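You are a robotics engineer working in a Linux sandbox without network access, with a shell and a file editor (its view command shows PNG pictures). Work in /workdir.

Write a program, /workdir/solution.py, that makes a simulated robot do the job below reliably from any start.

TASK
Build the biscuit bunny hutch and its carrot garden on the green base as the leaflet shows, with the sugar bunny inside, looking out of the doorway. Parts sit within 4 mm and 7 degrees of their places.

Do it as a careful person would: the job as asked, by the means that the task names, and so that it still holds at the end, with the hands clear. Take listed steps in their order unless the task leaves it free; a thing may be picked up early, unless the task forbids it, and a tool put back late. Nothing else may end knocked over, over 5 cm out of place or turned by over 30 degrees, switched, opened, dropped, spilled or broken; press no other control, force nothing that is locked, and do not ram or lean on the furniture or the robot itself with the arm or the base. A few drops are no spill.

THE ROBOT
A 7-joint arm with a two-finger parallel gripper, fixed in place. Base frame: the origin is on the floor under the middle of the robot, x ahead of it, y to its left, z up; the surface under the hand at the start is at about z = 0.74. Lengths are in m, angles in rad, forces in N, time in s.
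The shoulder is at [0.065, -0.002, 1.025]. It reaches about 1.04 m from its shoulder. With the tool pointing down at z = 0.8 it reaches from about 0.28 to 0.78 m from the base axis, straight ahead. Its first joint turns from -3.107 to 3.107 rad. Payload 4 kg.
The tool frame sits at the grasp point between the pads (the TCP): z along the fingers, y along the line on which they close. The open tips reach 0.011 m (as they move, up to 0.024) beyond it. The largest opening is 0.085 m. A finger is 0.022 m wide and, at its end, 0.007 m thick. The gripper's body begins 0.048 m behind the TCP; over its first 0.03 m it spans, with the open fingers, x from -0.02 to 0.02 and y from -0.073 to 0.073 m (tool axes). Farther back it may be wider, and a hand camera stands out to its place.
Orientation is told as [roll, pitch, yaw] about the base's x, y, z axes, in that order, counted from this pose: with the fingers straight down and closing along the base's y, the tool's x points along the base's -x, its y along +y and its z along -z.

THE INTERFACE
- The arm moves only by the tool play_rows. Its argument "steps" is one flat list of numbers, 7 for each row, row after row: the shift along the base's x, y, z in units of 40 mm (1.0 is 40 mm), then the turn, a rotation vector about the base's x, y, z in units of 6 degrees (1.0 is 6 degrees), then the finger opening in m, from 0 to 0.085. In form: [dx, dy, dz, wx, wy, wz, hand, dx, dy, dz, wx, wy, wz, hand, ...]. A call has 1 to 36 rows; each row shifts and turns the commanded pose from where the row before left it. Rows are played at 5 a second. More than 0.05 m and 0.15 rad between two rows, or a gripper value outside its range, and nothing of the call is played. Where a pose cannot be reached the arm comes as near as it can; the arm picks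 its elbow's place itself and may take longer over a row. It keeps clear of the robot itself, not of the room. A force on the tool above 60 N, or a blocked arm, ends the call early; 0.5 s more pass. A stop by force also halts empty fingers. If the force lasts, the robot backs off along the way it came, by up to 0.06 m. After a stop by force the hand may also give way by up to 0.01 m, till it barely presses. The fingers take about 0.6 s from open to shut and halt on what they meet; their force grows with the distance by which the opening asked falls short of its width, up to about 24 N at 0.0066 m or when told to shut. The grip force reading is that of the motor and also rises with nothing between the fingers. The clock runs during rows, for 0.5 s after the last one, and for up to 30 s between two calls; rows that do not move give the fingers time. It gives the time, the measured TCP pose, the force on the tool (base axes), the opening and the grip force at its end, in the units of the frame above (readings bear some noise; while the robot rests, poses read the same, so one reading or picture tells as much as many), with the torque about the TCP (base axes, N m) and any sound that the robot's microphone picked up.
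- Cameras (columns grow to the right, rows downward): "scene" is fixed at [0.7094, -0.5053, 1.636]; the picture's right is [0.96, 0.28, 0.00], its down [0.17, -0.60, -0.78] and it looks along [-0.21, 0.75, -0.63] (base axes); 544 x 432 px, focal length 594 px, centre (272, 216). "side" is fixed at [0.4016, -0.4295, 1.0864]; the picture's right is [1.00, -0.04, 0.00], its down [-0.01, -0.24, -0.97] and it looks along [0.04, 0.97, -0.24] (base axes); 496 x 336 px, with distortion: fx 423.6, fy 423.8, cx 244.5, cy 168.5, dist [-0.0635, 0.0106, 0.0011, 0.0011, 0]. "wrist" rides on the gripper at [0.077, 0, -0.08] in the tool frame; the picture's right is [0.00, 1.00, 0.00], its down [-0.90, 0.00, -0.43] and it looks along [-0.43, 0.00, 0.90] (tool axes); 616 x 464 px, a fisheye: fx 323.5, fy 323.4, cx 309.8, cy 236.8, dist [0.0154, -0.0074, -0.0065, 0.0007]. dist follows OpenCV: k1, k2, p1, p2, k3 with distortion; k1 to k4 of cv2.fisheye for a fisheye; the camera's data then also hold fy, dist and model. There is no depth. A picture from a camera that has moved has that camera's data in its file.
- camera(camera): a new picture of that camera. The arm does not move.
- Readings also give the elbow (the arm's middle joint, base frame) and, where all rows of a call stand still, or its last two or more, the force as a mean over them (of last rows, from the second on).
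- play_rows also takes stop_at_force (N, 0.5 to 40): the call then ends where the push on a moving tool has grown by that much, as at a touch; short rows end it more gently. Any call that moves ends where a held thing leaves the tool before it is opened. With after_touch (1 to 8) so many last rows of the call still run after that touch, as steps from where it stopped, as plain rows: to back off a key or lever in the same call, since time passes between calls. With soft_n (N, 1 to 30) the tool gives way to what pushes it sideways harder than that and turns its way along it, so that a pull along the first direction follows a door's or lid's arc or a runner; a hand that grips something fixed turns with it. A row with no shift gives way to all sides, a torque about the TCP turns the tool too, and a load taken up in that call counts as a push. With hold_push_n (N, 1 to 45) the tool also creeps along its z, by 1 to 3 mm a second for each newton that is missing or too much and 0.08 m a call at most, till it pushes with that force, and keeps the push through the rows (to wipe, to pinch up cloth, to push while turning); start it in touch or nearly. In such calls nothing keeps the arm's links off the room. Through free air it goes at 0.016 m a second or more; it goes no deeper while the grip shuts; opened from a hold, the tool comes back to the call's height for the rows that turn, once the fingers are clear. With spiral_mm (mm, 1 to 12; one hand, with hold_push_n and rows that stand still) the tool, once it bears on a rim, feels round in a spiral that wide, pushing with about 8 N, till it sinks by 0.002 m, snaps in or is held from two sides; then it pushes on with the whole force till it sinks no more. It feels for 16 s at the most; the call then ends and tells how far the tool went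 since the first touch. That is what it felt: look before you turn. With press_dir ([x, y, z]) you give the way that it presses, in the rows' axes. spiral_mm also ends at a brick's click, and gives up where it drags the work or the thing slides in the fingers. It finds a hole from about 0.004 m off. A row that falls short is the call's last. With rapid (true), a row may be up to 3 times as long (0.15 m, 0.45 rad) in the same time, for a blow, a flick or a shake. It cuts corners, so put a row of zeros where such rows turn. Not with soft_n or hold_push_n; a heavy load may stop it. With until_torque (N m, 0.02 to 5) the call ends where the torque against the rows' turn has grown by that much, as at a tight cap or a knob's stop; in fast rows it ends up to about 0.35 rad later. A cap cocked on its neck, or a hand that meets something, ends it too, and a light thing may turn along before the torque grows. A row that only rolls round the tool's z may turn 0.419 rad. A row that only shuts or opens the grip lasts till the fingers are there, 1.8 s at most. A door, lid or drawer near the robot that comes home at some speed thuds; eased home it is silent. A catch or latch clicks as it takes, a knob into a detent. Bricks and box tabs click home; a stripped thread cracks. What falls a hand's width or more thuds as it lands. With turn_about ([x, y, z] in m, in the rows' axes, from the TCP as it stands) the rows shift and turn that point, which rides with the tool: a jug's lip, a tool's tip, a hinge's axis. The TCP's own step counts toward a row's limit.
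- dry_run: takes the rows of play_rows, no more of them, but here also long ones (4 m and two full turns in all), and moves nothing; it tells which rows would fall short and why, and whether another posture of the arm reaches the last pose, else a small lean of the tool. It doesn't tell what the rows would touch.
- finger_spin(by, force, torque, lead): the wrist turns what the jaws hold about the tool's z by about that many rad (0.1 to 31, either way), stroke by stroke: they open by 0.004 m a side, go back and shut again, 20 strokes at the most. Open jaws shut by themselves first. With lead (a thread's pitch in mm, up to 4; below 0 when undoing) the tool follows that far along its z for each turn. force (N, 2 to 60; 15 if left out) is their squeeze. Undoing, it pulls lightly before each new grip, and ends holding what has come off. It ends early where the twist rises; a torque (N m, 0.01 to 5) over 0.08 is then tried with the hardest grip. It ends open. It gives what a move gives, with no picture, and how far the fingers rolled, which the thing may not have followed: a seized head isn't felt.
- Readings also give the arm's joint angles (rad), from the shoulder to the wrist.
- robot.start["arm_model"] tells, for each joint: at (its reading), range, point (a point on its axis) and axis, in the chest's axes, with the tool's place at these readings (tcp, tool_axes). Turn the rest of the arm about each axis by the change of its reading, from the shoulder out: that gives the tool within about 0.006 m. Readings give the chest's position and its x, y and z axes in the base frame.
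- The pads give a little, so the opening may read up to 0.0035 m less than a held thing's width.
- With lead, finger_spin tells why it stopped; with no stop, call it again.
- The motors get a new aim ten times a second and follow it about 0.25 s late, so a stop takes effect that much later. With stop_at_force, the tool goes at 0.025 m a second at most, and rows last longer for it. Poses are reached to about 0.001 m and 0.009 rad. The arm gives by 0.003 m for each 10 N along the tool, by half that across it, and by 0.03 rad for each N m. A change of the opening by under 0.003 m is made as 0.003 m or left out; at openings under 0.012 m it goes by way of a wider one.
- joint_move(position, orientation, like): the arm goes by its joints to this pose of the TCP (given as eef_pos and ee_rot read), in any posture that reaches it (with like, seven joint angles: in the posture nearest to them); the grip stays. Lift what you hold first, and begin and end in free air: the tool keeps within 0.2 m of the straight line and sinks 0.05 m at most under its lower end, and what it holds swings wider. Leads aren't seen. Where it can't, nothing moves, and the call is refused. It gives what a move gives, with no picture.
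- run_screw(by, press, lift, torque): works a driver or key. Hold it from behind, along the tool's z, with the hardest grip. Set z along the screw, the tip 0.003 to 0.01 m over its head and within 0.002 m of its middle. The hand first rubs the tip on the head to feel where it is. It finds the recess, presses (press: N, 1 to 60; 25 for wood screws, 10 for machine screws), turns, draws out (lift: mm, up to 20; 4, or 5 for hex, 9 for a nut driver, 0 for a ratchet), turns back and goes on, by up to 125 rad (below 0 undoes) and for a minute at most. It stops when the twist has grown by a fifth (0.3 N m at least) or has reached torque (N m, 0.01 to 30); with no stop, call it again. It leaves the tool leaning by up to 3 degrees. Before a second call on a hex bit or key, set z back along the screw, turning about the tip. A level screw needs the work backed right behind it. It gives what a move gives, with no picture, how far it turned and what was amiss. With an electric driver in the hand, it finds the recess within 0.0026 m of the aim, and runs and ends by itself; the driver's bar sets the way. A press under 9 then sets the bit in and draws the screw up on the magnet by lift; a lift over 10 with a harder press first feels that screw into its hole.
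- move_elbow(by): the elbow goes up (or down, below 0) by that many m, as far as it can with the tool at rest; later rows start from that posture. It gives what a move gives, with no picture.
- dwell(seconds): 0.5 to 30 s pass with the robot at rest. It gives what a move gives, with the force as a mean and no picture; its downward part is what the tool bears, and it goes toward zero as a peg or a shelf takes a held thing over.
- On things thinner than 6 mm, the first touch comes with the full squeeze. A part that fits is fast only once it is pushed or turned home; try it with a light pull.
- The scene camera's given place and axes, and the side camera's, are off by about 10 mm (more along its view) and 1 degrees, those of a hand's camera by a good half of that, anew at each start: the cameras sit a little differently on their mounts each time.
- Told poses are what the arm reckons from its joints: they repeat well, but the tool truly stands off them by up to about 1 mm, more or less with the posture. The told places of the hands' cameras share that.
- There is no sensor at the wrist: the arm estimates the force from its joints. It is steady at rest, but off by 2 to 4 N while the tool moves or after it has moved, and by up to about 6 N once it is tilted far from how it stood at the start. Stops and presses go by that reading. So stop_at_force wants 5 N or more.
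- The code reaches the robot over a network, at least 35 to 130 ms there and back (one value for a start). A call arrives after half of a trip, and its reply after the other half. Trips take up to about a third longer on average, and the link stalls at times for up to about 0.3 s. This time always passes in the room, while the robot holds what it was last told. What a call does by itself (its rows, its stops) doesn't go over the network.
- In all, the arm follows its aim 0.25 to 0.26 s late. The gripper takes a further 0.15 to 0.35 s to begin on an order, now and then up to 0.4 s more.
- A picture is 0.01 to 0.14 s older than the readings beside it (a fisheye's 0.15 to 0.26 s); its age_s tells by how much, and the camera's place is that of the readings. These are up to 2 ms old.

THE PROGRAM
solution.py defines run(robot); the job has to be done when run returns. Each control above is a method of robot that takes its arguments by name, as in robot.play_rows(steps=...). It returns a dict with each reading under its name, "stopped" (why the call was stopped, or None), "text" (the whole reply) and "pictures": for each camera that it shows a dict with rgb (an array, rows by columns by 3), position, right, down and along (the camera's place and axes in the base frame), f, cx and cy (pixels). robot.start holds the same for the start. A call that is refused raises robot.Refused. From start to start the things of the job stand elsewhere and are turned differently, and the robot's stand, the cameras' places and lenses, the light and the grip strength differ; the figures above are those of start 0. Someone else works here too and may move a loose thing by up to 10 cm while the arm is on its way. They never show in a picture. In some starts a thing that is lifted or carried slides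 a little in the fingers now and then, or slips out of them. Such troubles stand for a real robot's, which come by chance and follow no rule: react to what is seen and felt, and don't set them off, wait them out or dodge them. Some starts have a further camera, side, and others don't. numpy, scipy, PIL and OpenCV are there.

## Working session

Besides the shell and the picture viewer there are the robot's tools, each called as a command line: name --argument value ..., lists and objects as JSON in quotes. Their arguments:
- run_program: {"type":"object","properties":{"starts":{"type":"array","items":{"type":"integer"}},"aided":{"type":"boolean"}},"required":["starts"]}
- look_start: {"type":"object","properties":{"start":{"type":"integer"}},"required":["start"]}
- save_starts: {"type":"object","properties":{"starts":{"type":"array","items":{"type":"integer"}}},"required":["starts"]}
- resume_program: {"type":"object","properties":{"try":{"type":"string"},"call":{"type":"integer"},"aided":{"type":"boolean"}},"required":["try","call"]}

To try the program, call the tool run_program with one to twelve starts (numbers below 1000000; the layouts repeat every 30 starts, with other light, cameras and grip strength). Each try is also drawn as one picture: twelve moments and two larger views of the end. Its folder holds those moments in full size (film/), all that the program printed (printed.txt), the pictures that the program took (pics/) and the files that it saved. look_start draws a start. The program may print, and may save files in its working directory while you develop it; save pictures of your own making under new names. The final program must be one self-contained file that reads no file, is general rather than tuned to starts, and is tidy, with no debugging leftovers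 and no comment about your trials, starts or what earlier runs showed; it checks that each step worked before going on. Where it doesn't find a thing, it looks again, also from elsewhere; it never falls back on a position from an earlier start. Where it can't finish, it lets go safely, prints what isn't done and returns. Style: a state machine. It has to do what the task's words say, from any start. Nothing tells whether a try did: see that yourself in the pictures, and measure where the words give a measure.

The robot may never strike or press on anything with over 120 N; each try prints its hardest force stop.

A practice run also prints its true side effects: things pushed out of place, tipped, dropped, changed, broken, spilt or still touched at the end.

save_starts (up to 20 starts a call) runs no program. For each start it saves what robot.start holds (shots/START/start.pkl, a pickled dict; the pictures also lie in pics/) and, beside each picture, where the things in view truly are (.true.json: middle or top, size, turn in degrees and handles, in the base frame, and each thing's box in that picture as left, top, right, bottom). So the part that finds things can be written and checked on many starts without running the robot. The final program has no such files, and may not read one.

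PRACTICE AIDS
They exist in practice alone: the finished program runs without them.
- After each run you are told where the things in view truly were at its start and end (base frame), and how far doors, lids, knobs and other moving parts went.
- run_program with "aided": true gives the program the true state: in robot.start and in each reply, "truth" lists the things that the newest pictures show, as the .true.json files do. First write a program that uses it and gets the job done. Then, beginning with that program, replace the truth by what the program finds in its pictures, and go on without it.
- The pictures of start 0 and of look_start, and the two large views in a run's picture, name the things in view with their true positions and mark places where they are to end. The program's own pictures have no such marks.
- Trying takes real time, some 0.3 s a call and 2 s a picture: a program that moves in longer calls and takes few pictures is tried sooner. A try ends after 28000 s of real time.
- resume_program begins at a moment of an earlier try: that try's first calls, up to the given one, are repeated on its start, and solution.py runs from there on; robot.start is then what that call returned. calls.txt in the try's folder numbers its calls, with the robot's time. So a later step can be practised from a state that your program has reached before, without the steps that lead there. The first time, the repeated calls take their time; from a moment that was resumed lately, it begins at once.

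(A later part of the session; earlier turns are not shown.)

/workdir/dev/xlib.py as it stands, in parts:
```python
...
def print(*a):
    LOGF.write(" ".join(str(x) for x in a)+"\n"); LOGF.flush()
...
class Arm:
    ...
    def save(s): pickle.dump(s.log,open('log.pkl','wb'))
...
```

View /workdir/view/f362b.png

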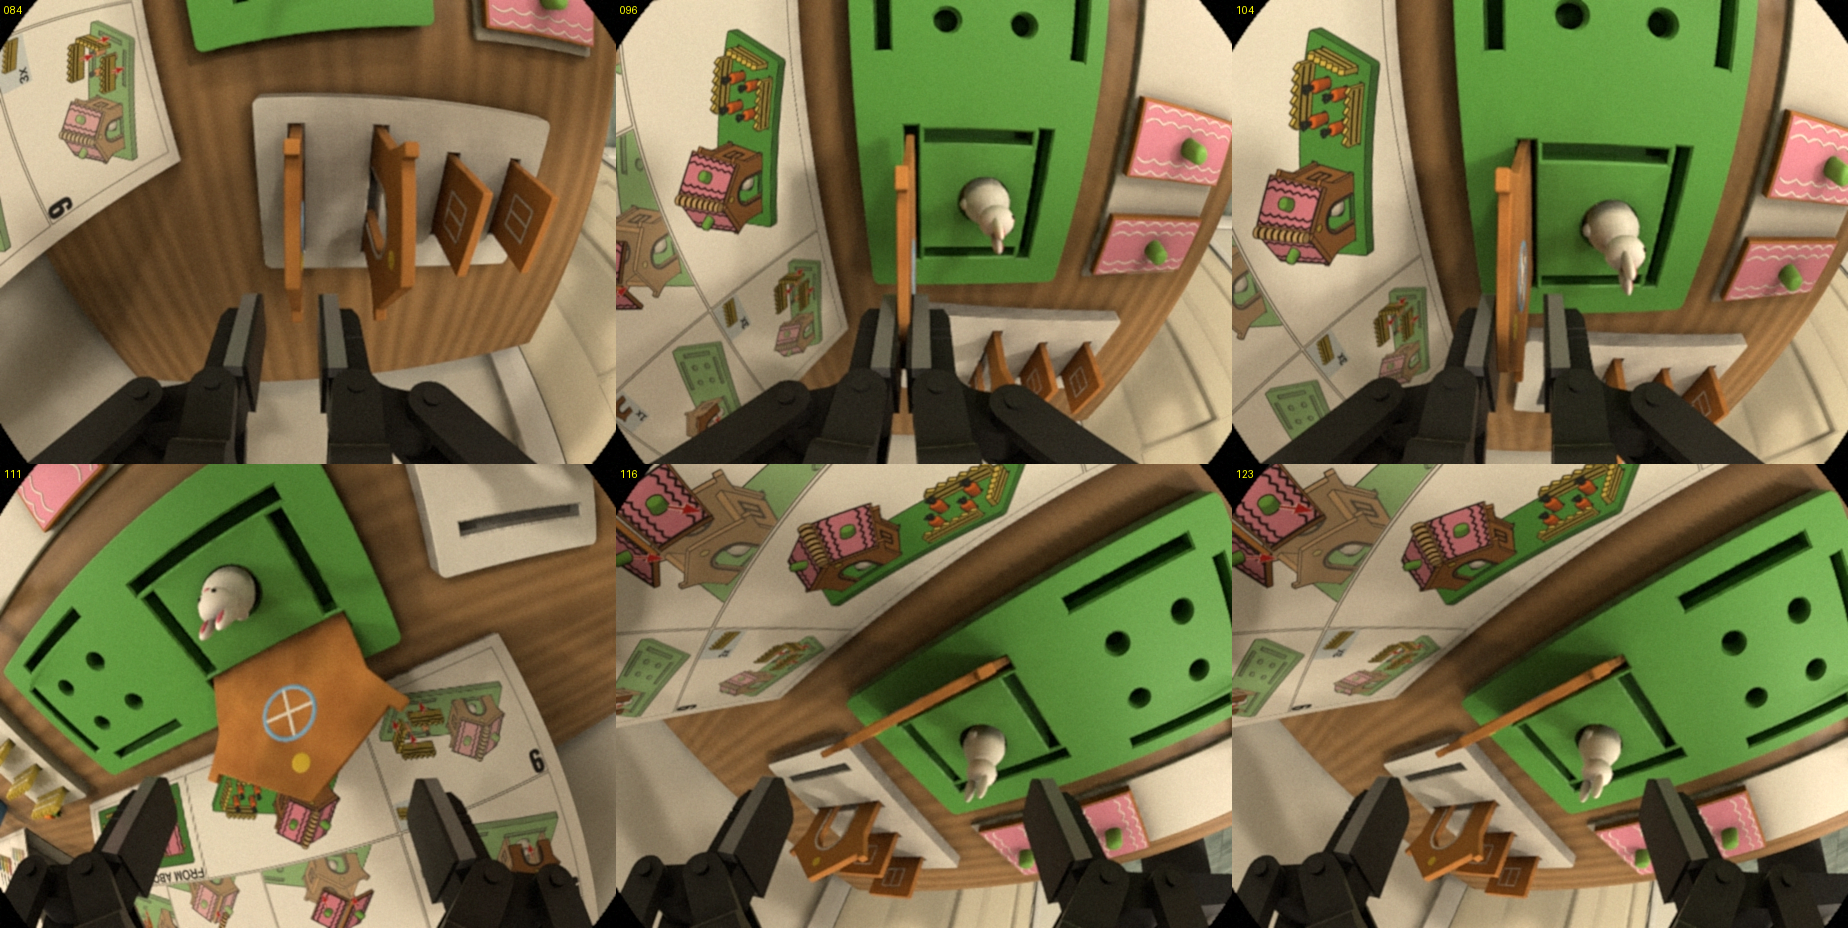

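```bash
cd /workdir && cp solution.py dev/final_v5.py && mkdir -p dev/src_v5 && cp src/*.py dev/src_v5/ && echo "060: v5 final (dev/final_v5.py, md5 82c1686a) 9/10 on 360-369; 362 failed (window gable leaned, re-picked, fell on bunny)" >> dev/notes_grip.txt && cat > solution.py <<'E'
def run(robot):
    print(robot.start["text"][:900])
    for c in ("wrist", "side", "scene"):
        r = robot.camera(camera=c)
    for t in r.get("truth") or []:
        if "window" in t["name"] or "bunny" in t["name"]:
            print(t)
E
cat src/h_planner.py
```

```text
# ---------------------------------------------------------------------------------------------
# Planning: grasps, ways and points of view
# ---------------------------------------------------------------------------------------------

APPROACH_ROOM, RELEASE_ROOM, SLACK = 13 * MM, 8 * MM, 5.5 * MM
FAIR_COST, STAGE_COST, DETOUR = 6.0, 4.0, 0.07
# How a roof that is not the right way up may be set down, in degrees about its x and y
ROOF_LEANS = np.array([(35, 0), (65, 0), (0, 45), (160, 0)])
# Set down at this lean, the bunny rocks onto its foot by itself
BUNNY_LEAN = 20 * DEG


def strain(T):
    """A cost for how awkwardly the arm holds a pose."""
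    span, bend, roll = posture(T)
    slant = np.pi - tilt(T)
    return (slant / 2 + slant ** 2 + 2 * max(0, abs(roll) - 2.4) + 4 * max(0, 0.3 - bend)
            + 15 * max(0, span - 0.715, 0.35 - span))


class Stance:
    """How the hand stands at a part that has pose T; its cost is inf if it can't.

    held: the tool while it holds the part. At the end of the arm's reach it leans about the part's foot.
    loose: the tool with the part free between the fingers; it leans about the finger tips instead.
    clear: the tool drawn back till the tips are past the part.
    leeway: how much wider the fingers stand around a panel that leans away from them in its slot.
    """

    def __init__(self, kind, T, grasp, room, cost=0.0):
        self.kind, self.T, self.grasp, self.room, self.cost = kind, T, grasp, room, np.inf
        self.held = self.loose = ideal = T @ grasp.T
        self.lean = self.leeway = 0.0
        if ideal[2, 2] > -0.45 or self.opening > WIDE_OPEN:
            return
        tips = carry(ideal, (0, 0, tip_reach(grasp.width)))
        if not reachable(ideal):
            rocked = abs(lean_of(T)) if is_slotted(kind, T) else 0.0
            self.held = leaned(ideal, T[:3, 3], 10 * DEG + rocked)
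            self.loose = leaned(ideal, tips, 13 * DEG + 1.4 * rocked)
            if self.held is None or self.loose is None or not reachable(self.held):
                return
            self.lean, askew = (length(offset(ideal, tool)[3:]) for tool in (self.held, self.loose))
            self.leeway = 70 * MM * max(0.0, askew - 13 * DEG)
        back = ((tips - carry(T, kind.shape.corners)) @ ideal[:3, 2]).max() + 15 * MM
        self.clear = within_reach(self.loose @ shift(z=-np.clip(back, 45 * MM, 65 * MM)))
        if reachable(self.clear):
            self.cost = cost + strain(self.held) + 9 * self.lean

    @property
    def opening(self):
        return self.grasp.width + self.room + self.leeway

    def moved(self, move):
        """The same stance after a small move of the part."""
        stance = Stance(self.kind, move @ self.T, self.grasp, self.room)
        if stance.cost == np.inf:
            tools = self.held, self.loose, self.clear
            stance.held, stance.loose, stance.clear = (within_reach(move @ T) for T in tools)
            stance.lean, stance.leeway = self.lean, self.leeway
        return stance

    def lifted(self, height):
        """The tool with the part raised straight up."""
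        return within_reach(raised(self.held, height), self.T[:3, 3] + height * UP)

    def crowding(self, obstacles):
        """A cost for how near the hand comes to other things; inf if it would touch one."""
        poses = [self.loose, *line(self.loose, self.clear, 25 * MM), self.lifted(20 * MM)]
        ground, others = ([thing for thing in obstacles if thing[0].flat == flat] for flat in (True, False))
        jaws = [(fingers(self.grasp.width), self.held)] + [(fingers(self.opening), T) for T in poses]
        cost = 0.0
        for bodies, things, least, ample in (
                (jaws, ground, 0.4 * MM, 3 * MM), (jaws, others, 0.7 * MM, 8 * MM),
                ([(WRIST, T) for T in poses], obstacles + [(self.kind.shape, self.T)], 6 * MM, 20 * MM)):
            gap = clearance(bodies, things, ample)
            if gap < least:
                return np.inf
            cost += (ample / gap - 1) / 3
        return cost


@lru_cache(maxsize=None)
def fits_around(kind, grasp, room):
    """Whether the hand, opened by so much more than a grasp takes, keeps clear of the part itself."""
    return clearance([(fingers(grasp.width + room), grasp.T)], [(kind.shape, pose())], 2 * MM) > 1.2 * MM


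class Stop:
    """Where a part rests, now or in a place that it may go to, and the stances that the hand can take there."""

    def __init__(self, scene, part, place=None):
        self.kind, self.place, self.obstacles = part.kind, place, scene.obstacles(part)
        self.options, self.best, self.bumps = {}, {}, part.bumps if place is None else []
        T = part.T if place is None else scene.goal(place)
        if self.kind.is_round and tilt(T) > 10 * DEG:
            T = T @ turn(z=upper_side(T))
        # Where the fingers need the room, a small part is let go a little high.
        drops = (0, 2, 4) if place in PLACES and self.kind in (BUNNIES, CARROTS) else (0,)
        self.poses = [(drop / 5, raised(T, drop * MM) @ twin) for drop in drops for twin in self.kind.twins]
        self.rooms = [(0, APPROACH_ROOM), (1 / 3, RELEASE_ROOM)] if place is None else [(0, RELEASE_ROOM)]

    def within_reach(self, grasp):
        """The stances with a grasp that the arm can reach, the cheapest first."""
        if grasp not in self.options:
            poses = [(cost + 2 * sum(bump @ T[:3, :3] @ grasp.T[:3, 2] > 0.95 for bump in self.bumps), T)
                     for cost, T in self.poses if T[2, :3] @ grasp.T[:3, 2] < -0.45]
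            stances = [Stance(self.kind, T, grasp, room, cost + more) for cost, T in poses for more, room in self.rooms]
            self.options[grasp] = sorted((s for s in stances if s.cost < np.inf), key=lambda stance: stance.cost)
        return self.options[grasp]

    def stance(self, grasp):
        """The best of them that keeps clear of everything, and its cost."""
        if grasp not in self.best:
            best = None, np.inf
            for stance in self.within_reach(grasp):
                if stance.cost < best[1] and fits_around(self.kind, grasp, stance.room):
                    cost = stance.cost + stance.crowding(self.obstacles)
                    best = min(best, (stance, cost), key=lambda entry: entry[1])
            self.best[grasp] = best
        return self.best[grasp]


def link(start, end, limit=np.inf):
    """The best stance for taking a part from one stop to another, and the whole cost, if that is under the limit."""
    best = None
    for grasp in start.kind.grasps:
        if grasp.cost < limit and start.within_reach(grasp) and end.within_reach(grasp):
            if grasp.cost + start.within_reach(grasp)[0].cost + end.within_reach(grasp)[0].cost < limit:
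                stance, cost = start.stance(grasp)
                if grasp.cost + cost < limit and grasp.cost + cost + end.stance(grasp)[1] < limit:
                    best, limit = stance, grasp.cost + cost + end.stance(grasp)[1]
    return best, limit


def best_pair(scene, parts, places):
    """The part and the place to go on with, and a stance for taking it there directly if there is one.

    A part that is in a place already comes first. Of those that lie askew, small ones go early, while there is
    room to bring them in aslant, and panels go last.
    """
    best, limit = None, np.inf
    for (rank, place), part in itertools.product(enumerate(places), parts):
        there = length(part.centre - part.kind.centre(scene.goal(place))) < 12 * MM
        bias = rank / 2 - 40 * there + part.is_askew * (12 if part.kind in PANEL_KINDS else -12)
        stance, cost = link(Stop(scene, part), Stop(scene, part, place), min(10, limit - bias))
        if bias + cost < limit - 1e-9:
            best, limit = (part, place, stance), bias + cost
    return best


def free_spots(scene, part, count=3):
    """Points on the table or the tray, in the base's frame, that have the most room around them."""
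    things = [(shape, inverse(scene.base) @ T) for shape, T in scene.things(part)]
    points = np.array([(u, v, 0) for u in np.arange(-0.33, 0.37, 0.015) for v in np.arange(-0.2, 0.06, 0.015)])
    room = np.full(len(points), 0.1)
    for shape, T in things:
        if shape is TRAY.shape:
            beyond = (np.abs(carry(inverse(T), points)) - shape.high)[:, :2].max(1)
            points[beyond < 0, 2] = shape.high[2]
            room = np.minimum(room, 3 * (np.abs(beyond) - part.kind.shape.radius) + 0.04)
        else:
            corners = carry(T, shape.corners)[:, :2]
            sides = ConvexHull(corners).equations
            room = np.minimum(room, (points[:, :2] @ sides[:, :2].T + sides[:, 2]).max(1))
    distance = np.linalg.norm(carry(scene.base, points)[:, :2], axis=1)
    merit = room - np.abs(distance - 0.55) / 4 - np.maximum(BRINK - points[:, 1], 0)
    spots = []
    for i in np.argsort(-merit):
        if len(spots) < count and room[i] > part.kind.shape.radius + 6 * MM:
            if all(length(points[i] - spot) > 0.08 for spot in spots):
                spots.append(points[i])
    return spots


def stages(scene, part):
    """Stops at which a part may be set down on its way, to be taken up with another grasp."""
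    kind = part.kind
    places = [slot for slot in SPARE_SLOTS if slot.kind is kind
              and not lies_within(carry(scene.goal(slot), (0, 0, 20 * MM)), scene.things(part))]
    side = 90 * DEG if kind in PANEL_KINDS else upper_side(part.T)
    slope = np.clip(tilt(part.T), 90 * DEG, 100 * DEG) if kind is BUNNIES else 90 * DEG
    lying = turn(y=-slope) @ turn(z=-side)
    leaning = turn(y=-BUNNY_LEAN) @ turn(z=-side)
    rests = [lying] + {BUNNIES: [pose(), leaning], FENCES: [pose()], WALLS: [turn(y=90 * DEG)]}.get(kind, [])
    if kind is ROOFS:
        rests = [pose()] + [turn(*lean * DEG) for lean in ROOF_LEANS if tilt(part.T) > 50 * DEG]
    for spot, rest in itertools.product(free_spots(scene, part), rests):
        rest = shift(*-carry(rest, kind.shape.middle)[:2], -carry(rest, kind.shape.corners)[:, 2].min()) @ rest
        places += [Place("a free spot", kind, spot / MM, 0, turn(z=yaw * DEG) @ rest) for yaw in range(0, 360, 45)]
    return [Stop(scene, part, place) for place in places]


def plan_route(scene, part, place):
    """The stance for taking up a part and where to put it: in its place, or else at a stage on the way there.

    With no place given any stage will do. Both are None if there is no route.
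    A stage costs more for each time that it has led nowhere.
    """
    def onward_cost(stop):
        if goal is None:
            return 0
        if part.kind is ROOFS and tilt(stop.place.T) < 90 * DEG:
            # Set down on an edge with its knob up, a roof lies down flat by itself.
            return 2 + 2 * tilt(stop.place.T)
        if part.kind is BUNNIES and np.isclose(tilt(stop.place.T), BUNNY_LEAN):
            return 1
        return link(stop, goal, cost - STAGE_COST)[1]

    start = Stop(scene, part)
    goal = place and Stop(scene, part, place)
    stance, cost = link(start, goal) if goal else (None, np.inf)
    best = (stance, place) if stance else (None, None)
    if cost < FAIR_COST or not any(start.stance(grasp)[0] for grasp in part.kind.grasps):
        return best
    others = stages(scene, part)
    toll = {stop: STAGE_COST * (1 + scene.visits(stop.place)) for stop in others}
    rest = {stop: toll[stop] + onward_cost(stop) for stop in others}
    onward = sorted((stop for stop in others if rest[stop] < np.inf), key=rest.get)
    for stop in onward:
        stance, first = link(start, stop, cost - rest[stop])
        if stance:
            best, cost = (stance, stop.place), first + rest[stop]
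    for stop in others if cost == np.inf else ():
        stance, first = link(start, stop, cost - STAGE_COST - toll[stop])
        for then in onward if stance else ():
            linked, second = link(stop, then, cost - first - toll[stop] - rest[then])
            if linked:
                best, cost = (stance, stop.place), first + toll[stop] + second + rest[then]
    return best


def in_the_way(scene, part, place):
    """A part nearby that can be moved, and without which there would be a route for this one."""
    for other in sorted(scene.parts, key=lambda other: length(other.centre - part.centre))[1:4]:
        if other.place is None and plan_route(scene.without(other), part, place)[0]:
            if plan_route(scene, other, None)[0]:
                return other
    return None


def plan_way(start, roll, goal, shapes, obstacles, detours):
    """Poses from start to goal along which the shapes (each with its pose on the tool) keep clear.

    The detours tell, for both ends, how far the way may swing toward the robot.
    """
    def gap(poses):
        return clearance([(shape, T @ mount) for T in poses for shape, mount in shapes], obstacles, 0.02)

    ample = min(0.018, gap([start]) - MM, gap([goal]) - MM)
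    top, best = max(start[2, 3], goal[2, 3]), (0.0, None)
    rises, paces = (0, 0.03, 0.06, 0.1, 0.15, 0.2), ((0, 1), (0, 0.3), (0.7, 1))
    for rise, inward, pace in itertools.product(rises, ((0, 0), detours), paces):
        A, B = (within_reach(shift(*-detour * unit([*T[:2, 3], 0]) + UP * (top + rise - T[2, 3])) @ T)
                for T, detour in zip((start, goal), inward))
        up, down = line(start, A, 0.025), line(B, goal, 0.025)
        across = [within_reach(T) for T in sweep_to(A, B, roll, pace)]
        way = up + across + down
        if all(abs(posture(T)[1]) < 2.05 for T in way):
            middle = gap(across)
            if middle > min(best[0], 0.018):
                whole = gap([T for P, Q in zip(way, way[1:]) for T in line(P, Q, 0.015, 0.07)])
                if middle >= 0.018 and whole >= ample:
                    return way
                best = max(best, (whole, way), key=lambda entry: entry[0])
    return best[1]


def has_room(scene, T):
    """Whether the arm can bring the open hand to a pose, well clear of everything."""
    return reachable(T) and clearance([(fingers(WIDE_OPEN), T), (WRIST, T)], scene.obstacles(), 0.02) > 0.018


def plan_overview(scene, point, bearing, slant, distance):
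    """A tool pose that sees a point toward a bearing, from at least a distance; None if there is none."""
    ray = ray_toward(bearing, slant)
    poses = (looking_at(point, ray, bearing, distance + more) for more in np.arange(0, 0.16, 0.03))
    return next((T for T in poses if has_room(scene, T)), None)


def plan_view(scene, point, bearings, roll, nearest=0.17):
    """A tool pose that sees a point closely, looking toward about one of the bearings; None if there is none."""
    options = []
    for bearing, turned, slant, more, facing in itertools.product(
            bearings, (0, -25, 25), (40, 25), (0, 0.05, 0.11), range(0, 360, 30)):
        ray = ray_toward(bearing + turned * DEG, slant * DEG)
        T = looking_at(point, ray, bearing + facing * DEG, nearest + more)
        bent = np.arccos(min(1, (T @ CAMERA)[:3, 2] @ ray))
        cost = strain(T) + abs(posture(T)[2] - roll) / 6 + abs(turned) / 60 + (40 - slant) / 40 + 6 * more + 2 * bent
        options.append((cost, T))
    free = (T for _, T in sorted(options, key=lambda option: option[0]) if has_room(scene, T))
    around = [thing for thing in scene.things() if not lies_within(point, [thing])]
    fallback = None
    for T in itertools.islice(free, 40):
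        eye = (T @ CAMERA)[:3, 3]
        if not hidden(eye, point[None], around).any():
            return T
        if fallback is None and not hidden(eye, point[None], scene.fixtures).any():
            fallback = T
    return fallback
```

resume_program --try "060_start362" --call 112 --aided true

```text
start 362: the program ran to its end; ended at 242 s after 3 calls; force stops 0; side effects: bh back is still touched; picture: runs/061_start362/film.png
truly, at the start (base frame, m): garden base middle [0.47, 0.513, 0.748], turned -45.0 degrees; window gable middle [0.328, 0.689, 0.792], turned -53.0 degrees; doorway gable middle [0.288, 0.659, 0.792], turned -53.0 degrees; biscuit wall middle [0.248, 0.628, 0.774], turned -53.0 degrees; biscuit wall middle [0.209, 0.598, 0.774], turned -53.0 degrees; sugar fence middle [0.684, 0.375, 0.763], turned -48.0 degrees; sugar fence middle [0.655, 0.349, 0.763], turned -48.0 degrees; sugar fence middle [0.627, 0.324, 0.763], turned -48.0 degrees; marzipan carrot middle [0.474, 0.354, 0.768], turned 148.0 degrees; marzipan carrot middle [0.622, 0.237, 0.763], turned 48.0 degrees; marzipan carrot middle [0.479, 0.294, 0.763], turned 150.0 degrees; marzipan carrot middle [0.756, 0.34, 0.747], turned -150.0 degrees; biscuit roof middle [0.293, 0.477, 0.757], turned -45.0 degrees; biscuit roof middle [0.354, 0.417, 0.757], turned -45.0 degrees; wafer roll middle [0.502, 0.201, 0.746], turned 93.0 degrees; sugar bunny middle [0.407, 0.296, 0.77], turned -33.0 degrees
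truly, at the end (base frame, m): garden base middle [0.47, 0.513, 0.748], turned -45.0 degrees; window gable middle [0.465, 0.593, 0.789], turned -45.0 degrees; doorway gable middle [0.288, 0.659, 0.792], turned -53.0 degrees; biscuit wall middle [0.248, 0.628, 0.774], turned -53.0 degrees; biscuit wall middle [0.209, 0.598, 0.774], turned -53.0 degrees; sugar fence middle [0.684, 0.375, 0.763], turned -48.0 degrees; sugar fence middle [0.655, 0.349, 0.763], turned -48.0 degrees; sugar fence middle [0.627, 0.324, 0.763], turned -48.0 degrees; marzipan carrot middle [0.474, 0.354, 0.768], turned 148.0 degrees; marzipan carrot middle [0.622, 0.237, 0.763], turned 48.0 degrees; marzipan carrot middle [0.479, 0.294, 0.763], turned 150.0 degrees; marzipan carrot middle [0.756, 0.34, 0.747], turned -150.0 degrees; biscuit roof middle [0.293, 0.477, 0.757], turned -45.0 degrees; biscuit roof middle [0.354, 0.417, 0.757], turned -45.0 degrees; wafer roll middle [0.502, 0.201, 0.746], turned 93.0 degrees; sugar bunny middle [0.424, 0.55, 0.775], turned -44.0 degrees
time: 241.5
eef_pos: [0.4715, 0.5982, 0.8336]
ee_rot: [-0.028, 0.0, 2.381]
force: [-2.9, -1.2, 0.3]
mean force: [-2.93, -1.11, 0.27]
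wrist_torque: [0.27, -0.43, -0.01]
finger_gap: 0.0224
grip_force: 0.1
joint angles: [0.949, 1.286, -0.145, 0.293, 0.143, 1.538, -1.754]
elbow: [0.2991, 0.325, 1.1441]
joints allow a turn about the tool's z of: [1.222, -4.887]
chest position: [-0.0, 0.0001, 1.0247]
chest axes: [[1.0, 0.0, 0.0], [0.0, 1.0, 0.0], [0.0, 0.0, 1.0]]
{'name': 'window gable', 'centre': [0.465, 0.593, 0.789], 'size': [0.113, 0.007, 0.096], 'yaw': -45.0, 'tilt': 22, 'foot_top_z': [0.743, 0.835]}
{'name': 'sugar bunny', 'centre': [0.424, 0.55, 0.775], 'size': [0.026, 0.026, 0.051], 'yaw': -44.0, 'tilt': 0, 'foot_top_z': [0.75, 0.801]}
```

```bash
cd /workdir && cp solution.py dev/probe_start.py && cp dev/final_v5.py solution.py && md5sum solution.py && ls runs | tail -4 && ls runs/061_start362/pics | tail -8
```

```text
82c1686a1aa8767fc763af46df1d2a90  solution.py
060_start367
060_start368
060_start369
061_start362
137_wrist.json
137_wrist.png
138_side.json
138_side.png
139_scene.json
139_scene.png
```

```bash
cd /workdir && python - <<'E'
from PIL import Image
d='runs/061_start362/pics/'
a=Image.open(d+'137_wrist.png').convert('RGB'); b=Image.open(d+'138_side.png').convert('RGB'); c=Image.open(d+'139_scene.png').convert('RGB')
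W=Image.new('RGB',(616+496+544,464)); W.paste(a,(0,0)); W.paste(b,(616,0)); W.paste(c,(1112,0)); W.point(lambda v:min(255,v*1.4)).save('view/f362c.png')
E
grep -n "def lean_of" -A14 src/*.py; grep -n "def is_slotted" -A10 src/*.py; grep -n "def leaned_in_slot" -A10 src/*.py; sed -n 1,427p src/e_parts.py | grep -n "GABLE\|gable" | head -40
```

```text
src/e_parts.py:121:def lean_of(T):
src/e_parts.py-122-    """How far a panel leans about its bottom edge."""
src/e_parts.py-123-    return float(np.arctan2(T[2, 1], T[2, 2]))
src/e_parts.py-124-
src/e_parts.py-125-
src/e_parts.py-126-def upper_side(T):
src/e_parts.py-127-    """The angle, about its own z, of the side that a lying thing turns upward."""
src/e_parts.py-128-    return float(np.arctan2(T[2, 1], T[2, 0]))
src/e_parts.py-129-
src/e_parts.py-130-
src/e_parts.py-131-def leaned_in_slot(T, lean):
src/e_parts.py-132-    """A panel's pose once it has rocked to this lean."""
src/e_parts.py-133-    return T @ turned_about(pose(), (0, 0, 6 * MM), (lean - lean_of(T), 0, 0))
src/e_parts.py-134-
src/e_parts.py-135-
src/g_kit.py:114:def is_slotted(kind, T):
src/g_kit.py-115-    """Whether a part is a panel that stands as it does in a slot."""
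src/g_kit.py-116-    return kind in PANEL_KINDS and tilt(T) < SLOT_LEAN
src/g_kit.py-117-
src/g_kit.py-118-
src/g_kit.py-119-def along(outline, height, spacing=15):
src/g_kit.py-120-    """Points along an open outline at one height."""
src/g_kit.py-121-    return [(*point, height) for a, b in zip(outline, outline[1:])
src/g_kit.py-122-            for point in np.linspace(a, b, int(length(np.subtract(b, a)) / spacing) + 1, endpoint=False)]
src/g_kit.py-123-
src/g_kit.py-124-
src/e_parts.py:131:def leaned_in_slot(T, lean):
src/e_parts.py-132-    """A panel's pose once it has rocked to this lean."""
src/e_parts.py-133-    return T @ turned_about(pose(), (0, 0, 6 * MM), (lean - lean_of(T), 0, 0))
src/e_parts.py-134-
src/e_parts.py-135-
src/e_parts.py-136-def resting(shape, lean, yaws, sunk=0, spin=0):
src/e_parts.py-137-    """A shape's poses about a point of the ground: spun on its face, leaned, at these yaws, sunk by so many mm."""
src/e_parts.py-138-    leaned = turn(x=lean * DEG) @ turn(y=spin * DEG) @ shift(z=-shape.middle[2])
src/e_parts.py-139-    lift = -carry(leaned, shape.corners)[:, 2].min() - sunk * MM
src/e_parts.py-140-    return [shift(z=lift) @ turn(z=yaw * DEG) @ leaned for yaw in yaws]
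src/e_parts.py-141-
```

View /workdir/view/f362c.png

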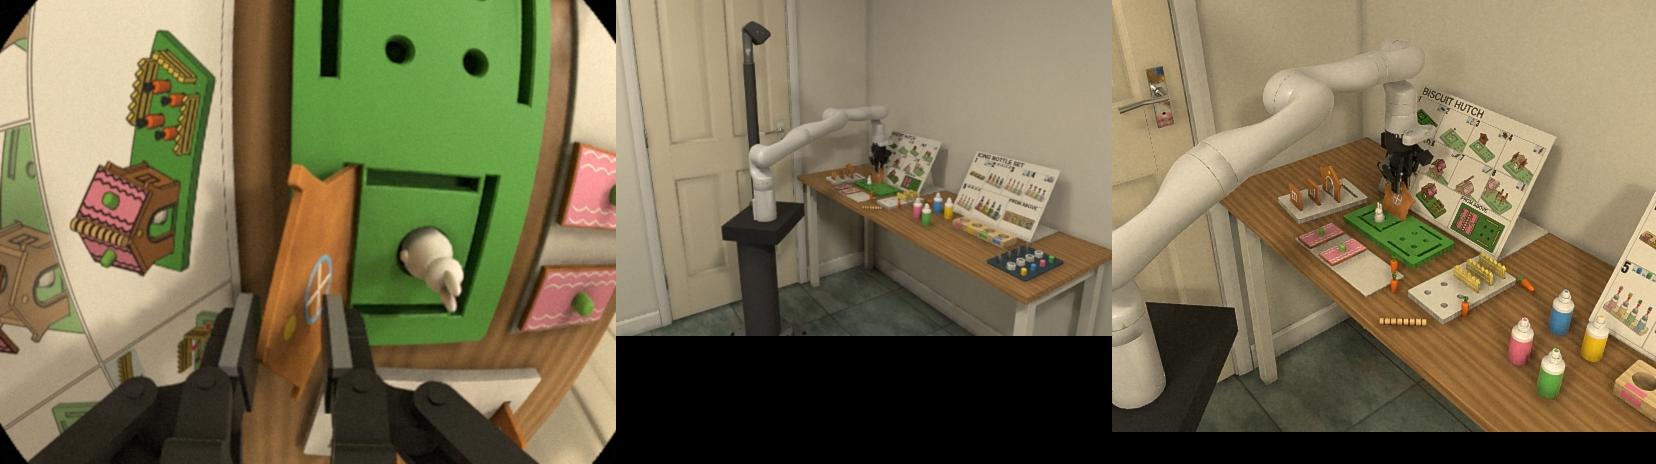

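```bash
cd /workdir && cat > solution.py <<'E'
def run(robot):
    s = robot.start
    print({k: s.get(k) for k in ("eef_pos", "ee_rot", "force", "finger_gap", "grip_force", "stopped")})
    r = robot.camera(camera="wrist")
    for t in r.get("truth") or []:
        if "window" in t["name"]:
            print(t)
E
cp solution.py dev/probe_start.py
```

```text
(no output)
```

resume_program --try "060_start362" --call 114 --aided true

```text
start 362: the program ran to its end; ended at 244 s after 1 calls; force stops 0; side effects: bh back is still touched; picture: runs/062_start362/film.png
truly, at the start (base frame, m): garden base middle [0.47, 0.513, 0.748], turned -45.0 degrees; window gable middle [0.328, 0.689, 0.792], turned -53.0 degrees; doorway gable middle [0.288, 0.659, 0.792], turned -53.0 degrees; biscuit wall middle [0.248, 0.628, 0.774], turned -53.0 degrees; biscuit wall middle [0.209, 0.598, 0.774], turned -53.0 degrees; sugar fence middle [0.684, 0.375, 0.763], turned -48.0 degrees; sugar fence middle [0.655, 0.349, 0.763], turned -48.0 degrees; sugar fence middle [0.627, 0.324, 0.763], turned -48.0 degrees; marzipan carrot middle [0.474, 0.354, 0.768], turned 148.0 degrees; marzipan carrot middle [0.622, 0.237, 0.763], turned 48.0 degrees; marzipan carrot middle [0.479, 0.294, 0.763], turned 150.0 degrees; marzipan carrot middle [0.756, 0.34, 0.747], turned -150.0 degrees; biscuit roof middle [0.293, 0.477, 0.757], turned -45.0 degrees; biscuit roof middle [0.354, 0.417, 0.757], turned -45.0 degrees; wafer roll middle [0.502, 0.201, 0.746], turned 93.0 degrees; sugar bunny middle [0.407, 0.296, 0.77], turned -33.0 degrees
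truly, at the end (base frame, m): garden base middle [0.47, 0.513, 0.748], turned -45.0 degrees; window gable middle [0.458, 0.586, 0.792], turned -45.0 degrees; doorway gable middle [0.288, 0.659, 0.792], turned -53.0 degrees; biscuit wall middle [0.248, 0.628, 0.774], turned -53.0 degrees; biscuit wall middle [0.209, 0.598, 0.774], turned -53.0 degrees; sugar fence middle [0.684, 0.375, 0.763], turned -48.0 degrees; sugar fence middle [0.655, 0.349, 0.763], turned -48.0 degrees; sugar fence middle [0.627, 0.324, 0.763], turned -48.0 degrees; marzipan carrot middle [0.474, 0.354, 0.768], turned 148.0 degrees; marzipan carrot middle [0.622, 0.237, 0.763], turned 48.0 degrees; marzipan carrot middle [0.479, 0.294, 0.763], turned 150.0 degrees; marzipan carrot middle [0.756, 0.34, 0.747], turned -150.0 degrees; biscuit roof middle [0.293, 0.477, 0.757], turned -45.0 degrees; biscuit roof middle [0.354, 0.417, 0.757], turned -45.0 degrees; wafer roll middle [0.502, 0.201, 0.746], turned 93.0 degrees; sugar bunny middle [0.424, 0.55, 0.775], turned -44.0 degrees
{'eef_pos': [0.4581, 0.5836, 0.8381], 'ee_rot': [0.032, 0.005, 2.381], 'force': [-2.8, -2.1, -0.1], 'finger_gap': 0.0224, 'grip_force': 0.0, 'stopped': None}
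{'name': 'window gable', 'centre': [0.458, 0.586, 0.792], 'size': [0.113, 0.007, 0.096], 'yaw': -45.0, 'tilt': 10, 'foot_top_z': [0.744, 0.839]}
```

resume_program --try "060_start362" --call 116 --aided true

```text
start 362: the program ran to its end; ended at 247 s after 1 calls; force stops 0; side effects: bh back is still touched; picture: runs/063_start362/film.png
truly, at the start (base frame, m): garden base middle [0.47, 0.513, 0.748], turned -45.0 degrees; window gable middle [0.328, 0.689, 0.792], turned -53.0 degrees; doorway gable middle [0.288, 0.659, 0.792], turned -53.0 degrees; biscuit wall middle [0.248, 0.628, 0.774], turned -53.0 degrees; biscuit wall middle [0.209, 0.598, 0.774], turned -53.0 degrees; sugar fence middle [0.684, 0.375, 0.763], turned -48.0 degrees; sugar fence middle [0.655, 0.349, 0.763], turned -48.0 degrees; sugar fence middle [0.627, 0.324, 0.763], turned -48.0 degrees; marzipan carrot middle [0.474, 0.354, 0.768], turned 148.0 degrees; marzipan carrot middle [0.622, 0.237, 0.763], turned 48.0 degrees; marzipan carrot middle [0.479, 0.294, 0.763], turned 150.0 degrees; marzipan carrot middle [0.756, 0.34, 0.747], turned -150.0 degrees; biscuit roof middle [0.293, 0.477, 0.757], turned -45.0 degrees; biscuit roof middle [0.354, 0.417, 0.757], turned -45.0 degrees; wafer roll middle [0.502, 0.201, 0.746], turned 93.0 degrees; sugar bunny middle [0.407, 0.296, 0.77], turned -33.0 degrees
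truly, at the end (base frame, m): garden base middle [0.47, 0.513, 0.748], turned -45.0 degrees; window gable middle [0.455, 0.583, 0.792], turned -44.0 degrees; doorway gable middle [0.288, 0.659, 0.792], turned -53.0 degrees; biscuit wall middle [0.248, 0.628, 0.774], turned -53.0 degrees; biscuit wall middle [0.209, 0.598, 0.774], turned -53.0 degrees; sugar fence middle [0.684, 0.375, 0.763], turned -48.0 degrees; sugar fence middle [0.655, 0.349, 0.763], turned -48.0 degrees; sugar fence middle [0.627, 0.324, 0.763], turned -48.0 degrees; marzipan carrot middle [0.474, 0.354, 0.768], turned 148.0 degrees; marzipan carrot middle [0.622, 0.237, 0.763], turned 48.0 degrees; marzipan carrot middle [0.479, 0.294, 0.763], turned 150.0 degrees; marzipan carrot middle [0.756, 0.34, 0.747], turned -150.0 degrees; biscuit roof middle [0.293, 0.477, 0.757], turned -45.0 degrees; biscuit roof middle [0.354, 0.417, 0.757], turned -45.0 degrees; wafer roll middle [0.502, 0.201, 0.746], turned 93.0 degrees; sugar bunny middle [0.424, 0.55, 0.775], turned -44.0 degrees
{'eef_pos': [0.4569, 0.5833, 0.8381], 'ee_rot': [0.039, 0.0, 2.381], 'force': [-3.1, -2.2, 0.4], 'finger_gap': 0.0036, 'grip_force': 39.3, 'stopped': None}
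{'name': 'window gable', 'centre': [0.455, 0.583, 0.792], 'size': [0.113, 0.007, 0.096], 'yaw': -44.0, 'tilt': 2, 'foot_top_z': [0.744, 0.84]}
```

resume_program --try "060_start362" --call 117 --aided true

```text
start 362: the program ran to its end; ended at 248 s after 1 calls; force stops 0; side effects: bh back is still touched; picture: runs/064_start362/film.png
truly, at the start (base frame, m): garden base middle [0.47, 0.513, 0.748], turned -45.0 degrees; window gable middle [0.328, 0.689, 0.792], turned -53.0 degrees; doorway gable middle [0.288, 0.659, 0.792], turned -53.0 degrees; biscuit wall middle [0.248, 0.628, 0.774], turned -53.0 degrees; biscuit wall middle [0.209, 0.598, 0.774], turned -53.0 degrees; sugar fence middle [0.684, 0.375, 0.763], turned -48.0 degrees; sugar fence middle [0.655, 0.349, 0.763], turned -48.0 degrees; sugar fence middle [0.627, 0.324, 0.763], turned -48.0 degrees; marzipan carrot middle [0.474, 0.354, 0.768], turned 148.0 degrees; marzipan carrot middle [0.622, 0.237, 0.763], turned 48.0 degrees; marzipan carrot middle [0.479, 0.294, 0.763], turned 150.0 degrees; marzipan carrot middle [0.756, 0.34, 0.747], turned -150.0 degrees; biscuit roof middle [0.293, 0.477, 0.757], turned -45.0 degrees; biscuit roof middle [0.354, 0.417, 0.757], turned -45.0 degrees; wafer roll middle [0.502, 0.201, 0.746], turned 93.0 degrees; sugar bunny middle [0.407, 0.296, 0.77], turned -33.0 degrees
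truly, at the end (base frame, m): garden base middle [0.47, 0.513, 0.748], turned -45.0 degrees; window gable middle [0.455, 0.583, 0.792], turned -44.0 degrees; doorway gable middle [0.288, 0.659, 0.792], turned -53.0 degrees; biscuit wall middle [0.248, 0.628, 0.774], turned -53.0 degrees; biscuit wall middle [0.209, 0.598, 0.774], turned -53.0 degrees; sugar fence middle [0.684, 0.375, 0.763], turned -48.0 degrees; sugar fence middle [0.655, 0.349, 0.763], turned -48.0 degrees; sugar fence middle [0.627, 0.324, 0.763], turned -48.0 degrees; marzipan carrot middle [0.474, 0.354, 0.768], turned 148.0 degrees; marzipan carrot middle [0.622, 0.237, 0.763], turned 48.0 degrees; marzipan carrot middle [0.479, 0.294, 0.763], turned 150.0 degrees; marzipan carrot middle [0.756, 0.34, 0.747], turned -150.0 degrees; biscuit roof middle [0.293, 0.477, 0.757], turned -45.0 degrees; biscuit roof middle [0.354, 0.417, 0.757], turned -45.0 degrees; wafer roll middle [0.502, 0.201, 0.746], turned 93.0 degrees; sugar bunny middle [0.424, 0.55, 0.775], turned -44.0 degrees
{'eef_pos': [0.4561, 0.5818, 0.8384], 'ee_rot': [0.002, -0.009, 2.379], 'force': [-2.2, -2.9, 0.1], 'finger_gap': 0.0036, 'grip_force': 39.5, 'stopped': None}
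{'name': 'window gable', 'centre': [0.455, 0.583, 0.792], 'size': [0.113, 0.007, 0.096], 'yaw': -44.0, 'tilt': 1, 'foot_top_z': [0.744, 0.841]}
```

```bash
cd /workdir && cp dev/final_v5.py solution.py && md5sum solution.py
```

```text
82c1686a1aa8767fc763af46df1d2a90  solution.py
```

```bash
cd /workdir && cp dev/probe_start.py solution.py
```

```text
(no output)
```

resume_program --try "060_start362" --call 118 --aided true

```text
start 362: the program ran to its end; ended at 250 s after 1 calls; force stops 0; side effects: bh back is still touched; picture: runs/065_start362/film.png
truly, at the start (base frame, m): garden base middle [0.47, 0.513, 0.748], turned -45.0 degrees; window gable middle [0.328, 0.689, 0.792], turned -53.0 degrees; doorway gable middle [0.288, 0.659, 0.792], turned -53.0 degrees; biscuit wall middle [0.248, 0.628, 0.774], turned -53.0 degrees; biscuit wall middle [0.209, 0.598, 0.774], turned -53.0 degrees; sugar fence middle [0.684, 0.375, 0.763], turned -48.0 degrees; sugar fence middle [0.655, 0.349, 0.763], turned -48.0 degrees; sugar fence middle [0.627, 0.324, 0.763], turned -48.0 degrees; marzipan carrot middle [0.474, 0.354, 0.768], turned 148.0 degrees; marzipan carrot middle [0.622, 0.237, 0.763], turned 48.0 degrees; marzipan carrot middle [0.479, 0.294, 0.763], turned 150.0 degrees; marzipan carrot middle [0.756, 0.34, 0.747], turned -150.0 degrees; biscuit roof middle [0.293, 0.477, 0.757], turned -45.0 degrees; biscuit roof middle [0.354, 0.417, 0.757], turned -45.0 degrees; wafer roll middle [0.502, 0.201, 0.746], turned 93.0 degrees; sugar bunny middle [0.407, 0.296, 0.77], turned -33.0 degrees
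truly, at the end (base frame, m): garden base middle [0.47, 0.513, 0.748], turned -45.0 degrees; window gable middle [0.456, 0.584, 0.822], turned -44.0 degrees; doorway gable middle [0.288, 0.659, 0.792], turned -53.0 degrees; biscuit wall middle [0.248, 0.628, 0.774], turned -53.0 degrees; biscuit wall middle [0.209, 0.598, 0.774], turned -53.0 degrees; sugar fence middle [0.684, 0.375, 0.763], turned -48.0 degrees; sugar fence middle [0.655, 0.349, 0.763], turned -48.0 degrees; sugar fence middle [0.627, 0.324, 0.763], turned -48.0 degrees; marzipan carrot middle [0.474, 0.354, 0.768], turned 148.0 degrees; marzipan carrot middle [0.622, 0.237, 0.763], turned 48.0 degrees; marzipan carrot middle [0.479, 0.294, 0.763], turned 150.0 degrees; marzipan carrot middle [0.756, 0.34, 0.747], turned -150.0 degrees; biscuit roof middle [0.293, 0.477, 0.757], turned -45.0 degrees; biscuit roof middle [0.354, 0.417, 0.757], turned -45.0 degrees; wafer roll middle [0.502, 0.201, 0.746], turned 93.0 degrees; sugar bunny middle [0.424, 0.55, 0.775], turned -44.0 degrees
{'eef_pos': [0.4564, 0.583, 0.8681], 'ee_rot': [-0.003, -0.002, 2.381], 'force': [-0.9, -0.8, -2.0], 'finger_gap': 0.0036, 'grip_force': 39.5, 'stopped': None}
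{'name': 'window gable', 'centre': [0.456, 0.584, 0.822], 'size': [0.113, 0.007, 0.096], 'yaw': -44.0, 'tilt': 0, 'foot_top_z': [0.774, 0.87]}
```

resume_program --try "060_start362" --call 119 --aided true

```text
start 362: the program ran to its end; ended at 257 s after 1 calls; force stops 0; side effects: bh back is still touched; picture: runs/066_start362/film.png
truly, at the start (base frame, m): garden base middle [0.47, 0.513, 0.748], turned -45.0 degrees; window gable middle [0.328, 0.689, 0.792], turned -53.0 degrees; doorway gable middle [0.288, 0.659, 0.792], turned -53.0 degrees; biscuit wall middle [0.248, 0.628, 0.774], turned -53.0 degrees; biscuit wall middle [0.209, 0.598, 0.774], turned -53.0 degrees; sugar fence middle [0.684, 0.375, 0.763], turned -48.0 degrees; sugar fence middle [0.655, 0.349, 0.763], turned -48.0 degrees; sugar fence middle [0.627, 0.324, 0.763], turned -48.0 degrees; marzipan carrot middle [0.474, 0.354, 0.768], turned 148.0 degrees; marzipan carrot middle [0.622, 0.237, 0.763], turned 48.0 degrees; marzipan carrot middle [0.479, 0.294, 0.763], turned 150.0 degrees; marzipan carrot middle [0.756, 0.34, 0.747], turned -150.0 degrees; biscuit roof middle [0.293, 0.477, 0.757], turned -45.0 degrees; biscuit roof middle [0.354, 0.417, 0.757], turned -45.0 degrees; wafer roll middle [0.502, 0.201, 0.746], turned 93.0 degrees; sugar bunny middle [0.407, 0.296, 0.77], turned -33.0 degrees
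truly, at the end (base frame, m): garden base middle [0.47, 0.513, 0.748], turned -45.0 degrees; window gable middle [0.455, 0.58, 0.82], turned 135.0 degrees; doorway gable middle [0.288, 0.659, 0.792], turned -53.0 degrees; biscuit wall middle [0.248, 0.628, 0.774], turned -53.0 degrees; biscuit wall middle [0.209, 0.598, 0.774], turned -53.0 degrees; sugar fence middle [0.684, 0.375, 0.763], turned -48.0 degrees; sugar fence middle [0.655, 0.349, 0.763], turned -48.0 degrees; sugar fence middle [0.627, 0.324, 0.763], turned -48.0 degrees; marzipan carrot middle [0.474, 0.354, 0.768], turned 148.0 degrees; marzipan carrot middle [0.622, 0.237, 0.763], turned 48.0 degrees; marzipan carrot middle [0.479, 0.294, 0.763], turned 150.0 degrees; marzipan carrot middle [0.756, 0.34, 0.747], turned -150.0 degrees; biscuit roof middle [0.293, 0.477, 0.757], turned -45.0 degrees; biscuit roof middle [0.354, 0.417, 0.757], turned -45.0 degrees; wafer roll middle [0.502, 0.201, 0.746], turned 93.0 degrees; sugar bunny middle [0.424, 0.55, 0.775], turned -44.0 degrees
{'eef_pos': [0.4537, 0.5804, 0.8652], 'ee_rot': [0.0, 0.003, -0.787], 'force': [-2.0, -1.8, -1.9], 'finger_gap': 0.0036, 'grip_force': 39.5, 'stopped': None}
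{'name': 'window gable', 'centre': [0.455, 0.58, 0.819], 'size': [0.113, 0.007, 0.096], 'yaw': 135.0, 'tilt': 0, 'foot_top_z': [0.771, 0.868]}
```

```bash
cd /workdir && cp dev/final_v5.py solution.py && md5sum solution.py
```

```text
82c1686a1aa8767fc763af46df1d2a90  solution.py
```

```bash
cd /workdir && sed -i 's/    r = robot.camera/    print(s["text"][:260])\n    r = robot.camera/' dev/probe_start.py && cp dev/probe_start.py solution.py
```

```text
(no output)
```

resume_program --try "060_start362" --call 120 --aided true

```text
start 362: the program ran to its end; ended at 260 s after 1 calls; force stops 0; side effects: bh back is still touched; picture: runs/067_start362/film.png
truly, at the start (base frame, m): garden base middle [0.47, 0.513, 0.748], turned -45.0 degrees; window gable middle [0.328, 0.689, 0.792], turned -53.0 degrees; doorway gable middle [0.288, 0.659, 0.792], turned -53.0 degrees; biscuit wall middle [0.248, 0.628, 0.774], turned -53.0 degrees; biscuit wall middle [0.209, 0.598, 0.774], turned -53.0 degrees; sugar fence middle [0.684, 0.375, 0.763], turned -48.0 degrees; sugar fence middle [0.655, 0.349, 0.763], turned -48.0 degrees; sugar fence middle [0.627, 0.324, 0.763], turned -48.0 degrees; marzipan carrot middle [0.474, 0.354, 0.768], turned 148.0 degrees; marzipan carrot middle [0.622, 0.237, 0.763], turned 48.0 degrees; marzipan carrot middle [0.479, 0.294, 0.763], turned 150.0 degrees; marzipan carrot middle [0.756, 0.34, 0.747], turned -150.0 degrees; biscuit roof middle [0.293, 0.477, 0.757], turned -45.0 degrees; biscuit roof middle [0.354, 0.417, 0.757], turned -45.0 degrees; wafer roll middle [0.502, 0.201, 0.746], turned 93.0 degrees; sugar bunny middle [0.407, 0.296, 0.77], turned -33.0 degrees
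truly, at the end (base frame, m): garden base middle [0.47, 0.513, 0.748], turned -45.0 degrees; window gable middle [0.455, 0.58, 0.859], turned 135.0 degrees; doorway gable middle [0.288, 0.659, 0.792], turned -53.0 degrees; biscuit wall middle [0.248, 0.628, 0.774], turned -53.0 degrees; biscuit wall middle [0.209, 0.598, 0.774], turned -53.0 degrees; sugar fence middle [0.684, 0.375, 0.763], turned -48.0 degrees; sugar fence middle [0.655, 0.349, 0.763], turned -48.0 degrees; sugar fence middle [0.627, 0.324, 0.763], turned -48.0 degrees; marzipan carrot middle [0.474, 0.354, 0.768], turned 148.0 degrees; marzipan carrot middle [0.622, 0.237, 0.763], turned 48.0 degrees; marzipan carrot middle [0.479, 0.294, 0.763], turned 150.0 degrees; marzipan carrot middle [0.756, 0.34, 0.747], turned -150.0 degrees; biscuit roof middle [0.293, 0.477, 0.757], turned -45.0 degrees; biscuit roof middle [0.354, 0.417, 0.757], turned -45.0 degrees; wafer roll middle [0.502, 0.201, 0.746], turned 93.0 degrees; sugar bunny middle [0.424, 0.55, 0.775], turned -44.0 degrees
{'eef_pos': [0.4536, 0.5807, 0.9055], 'ee_rot': [0.014, 0.007, -0.785], 'force': [-2.3, -1.0, -3.3], 'finger_gap': 0.0036, 'grip_force': 39.5, 'stopped': None}
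time: 259.6
eef_pos: [0.4536, 0.5807, 0.9055]
ee_rot: [0.014, 0.007, -0.785]
force: [-2.3, -1.0, -3.3]
wrist_torque: [0.17, -0.42, -0.14]
finger_gap: 0.0036
grip_force: 39.5
joint angles: [0.911, 1.168, -0.398, 0.363, 0.363, 1.621, 1.306]
elbow: [0.301, 0.3011
{'name': 'window gable', 'centre': [0.455, 0.58, 0.859], 'size': [0.113, 0.007, 0.096], 'yaw': 135.0, 'tilt': 1, 'foot_top_z': [0.811, 0.908]}
```

```bash
cd /workdir && cp dev/final_v5.py solution.py && md5sum solution.py; tail -4 runs/066_start362/calls.txt; ls runs/066_start362/pics | tail -4; ls runs/067_start362/pics | tail -4
```

```text
82c1686a1aa8767fc763af46df1d2a90  solution.py
117 247.8 s play_rows
118 249.7 s play_rows
119 257.2 s play_rows
120 257.3 s camera
147_wrist.json
147_wrist.png
148_wrist.json
148_wrist.png
```

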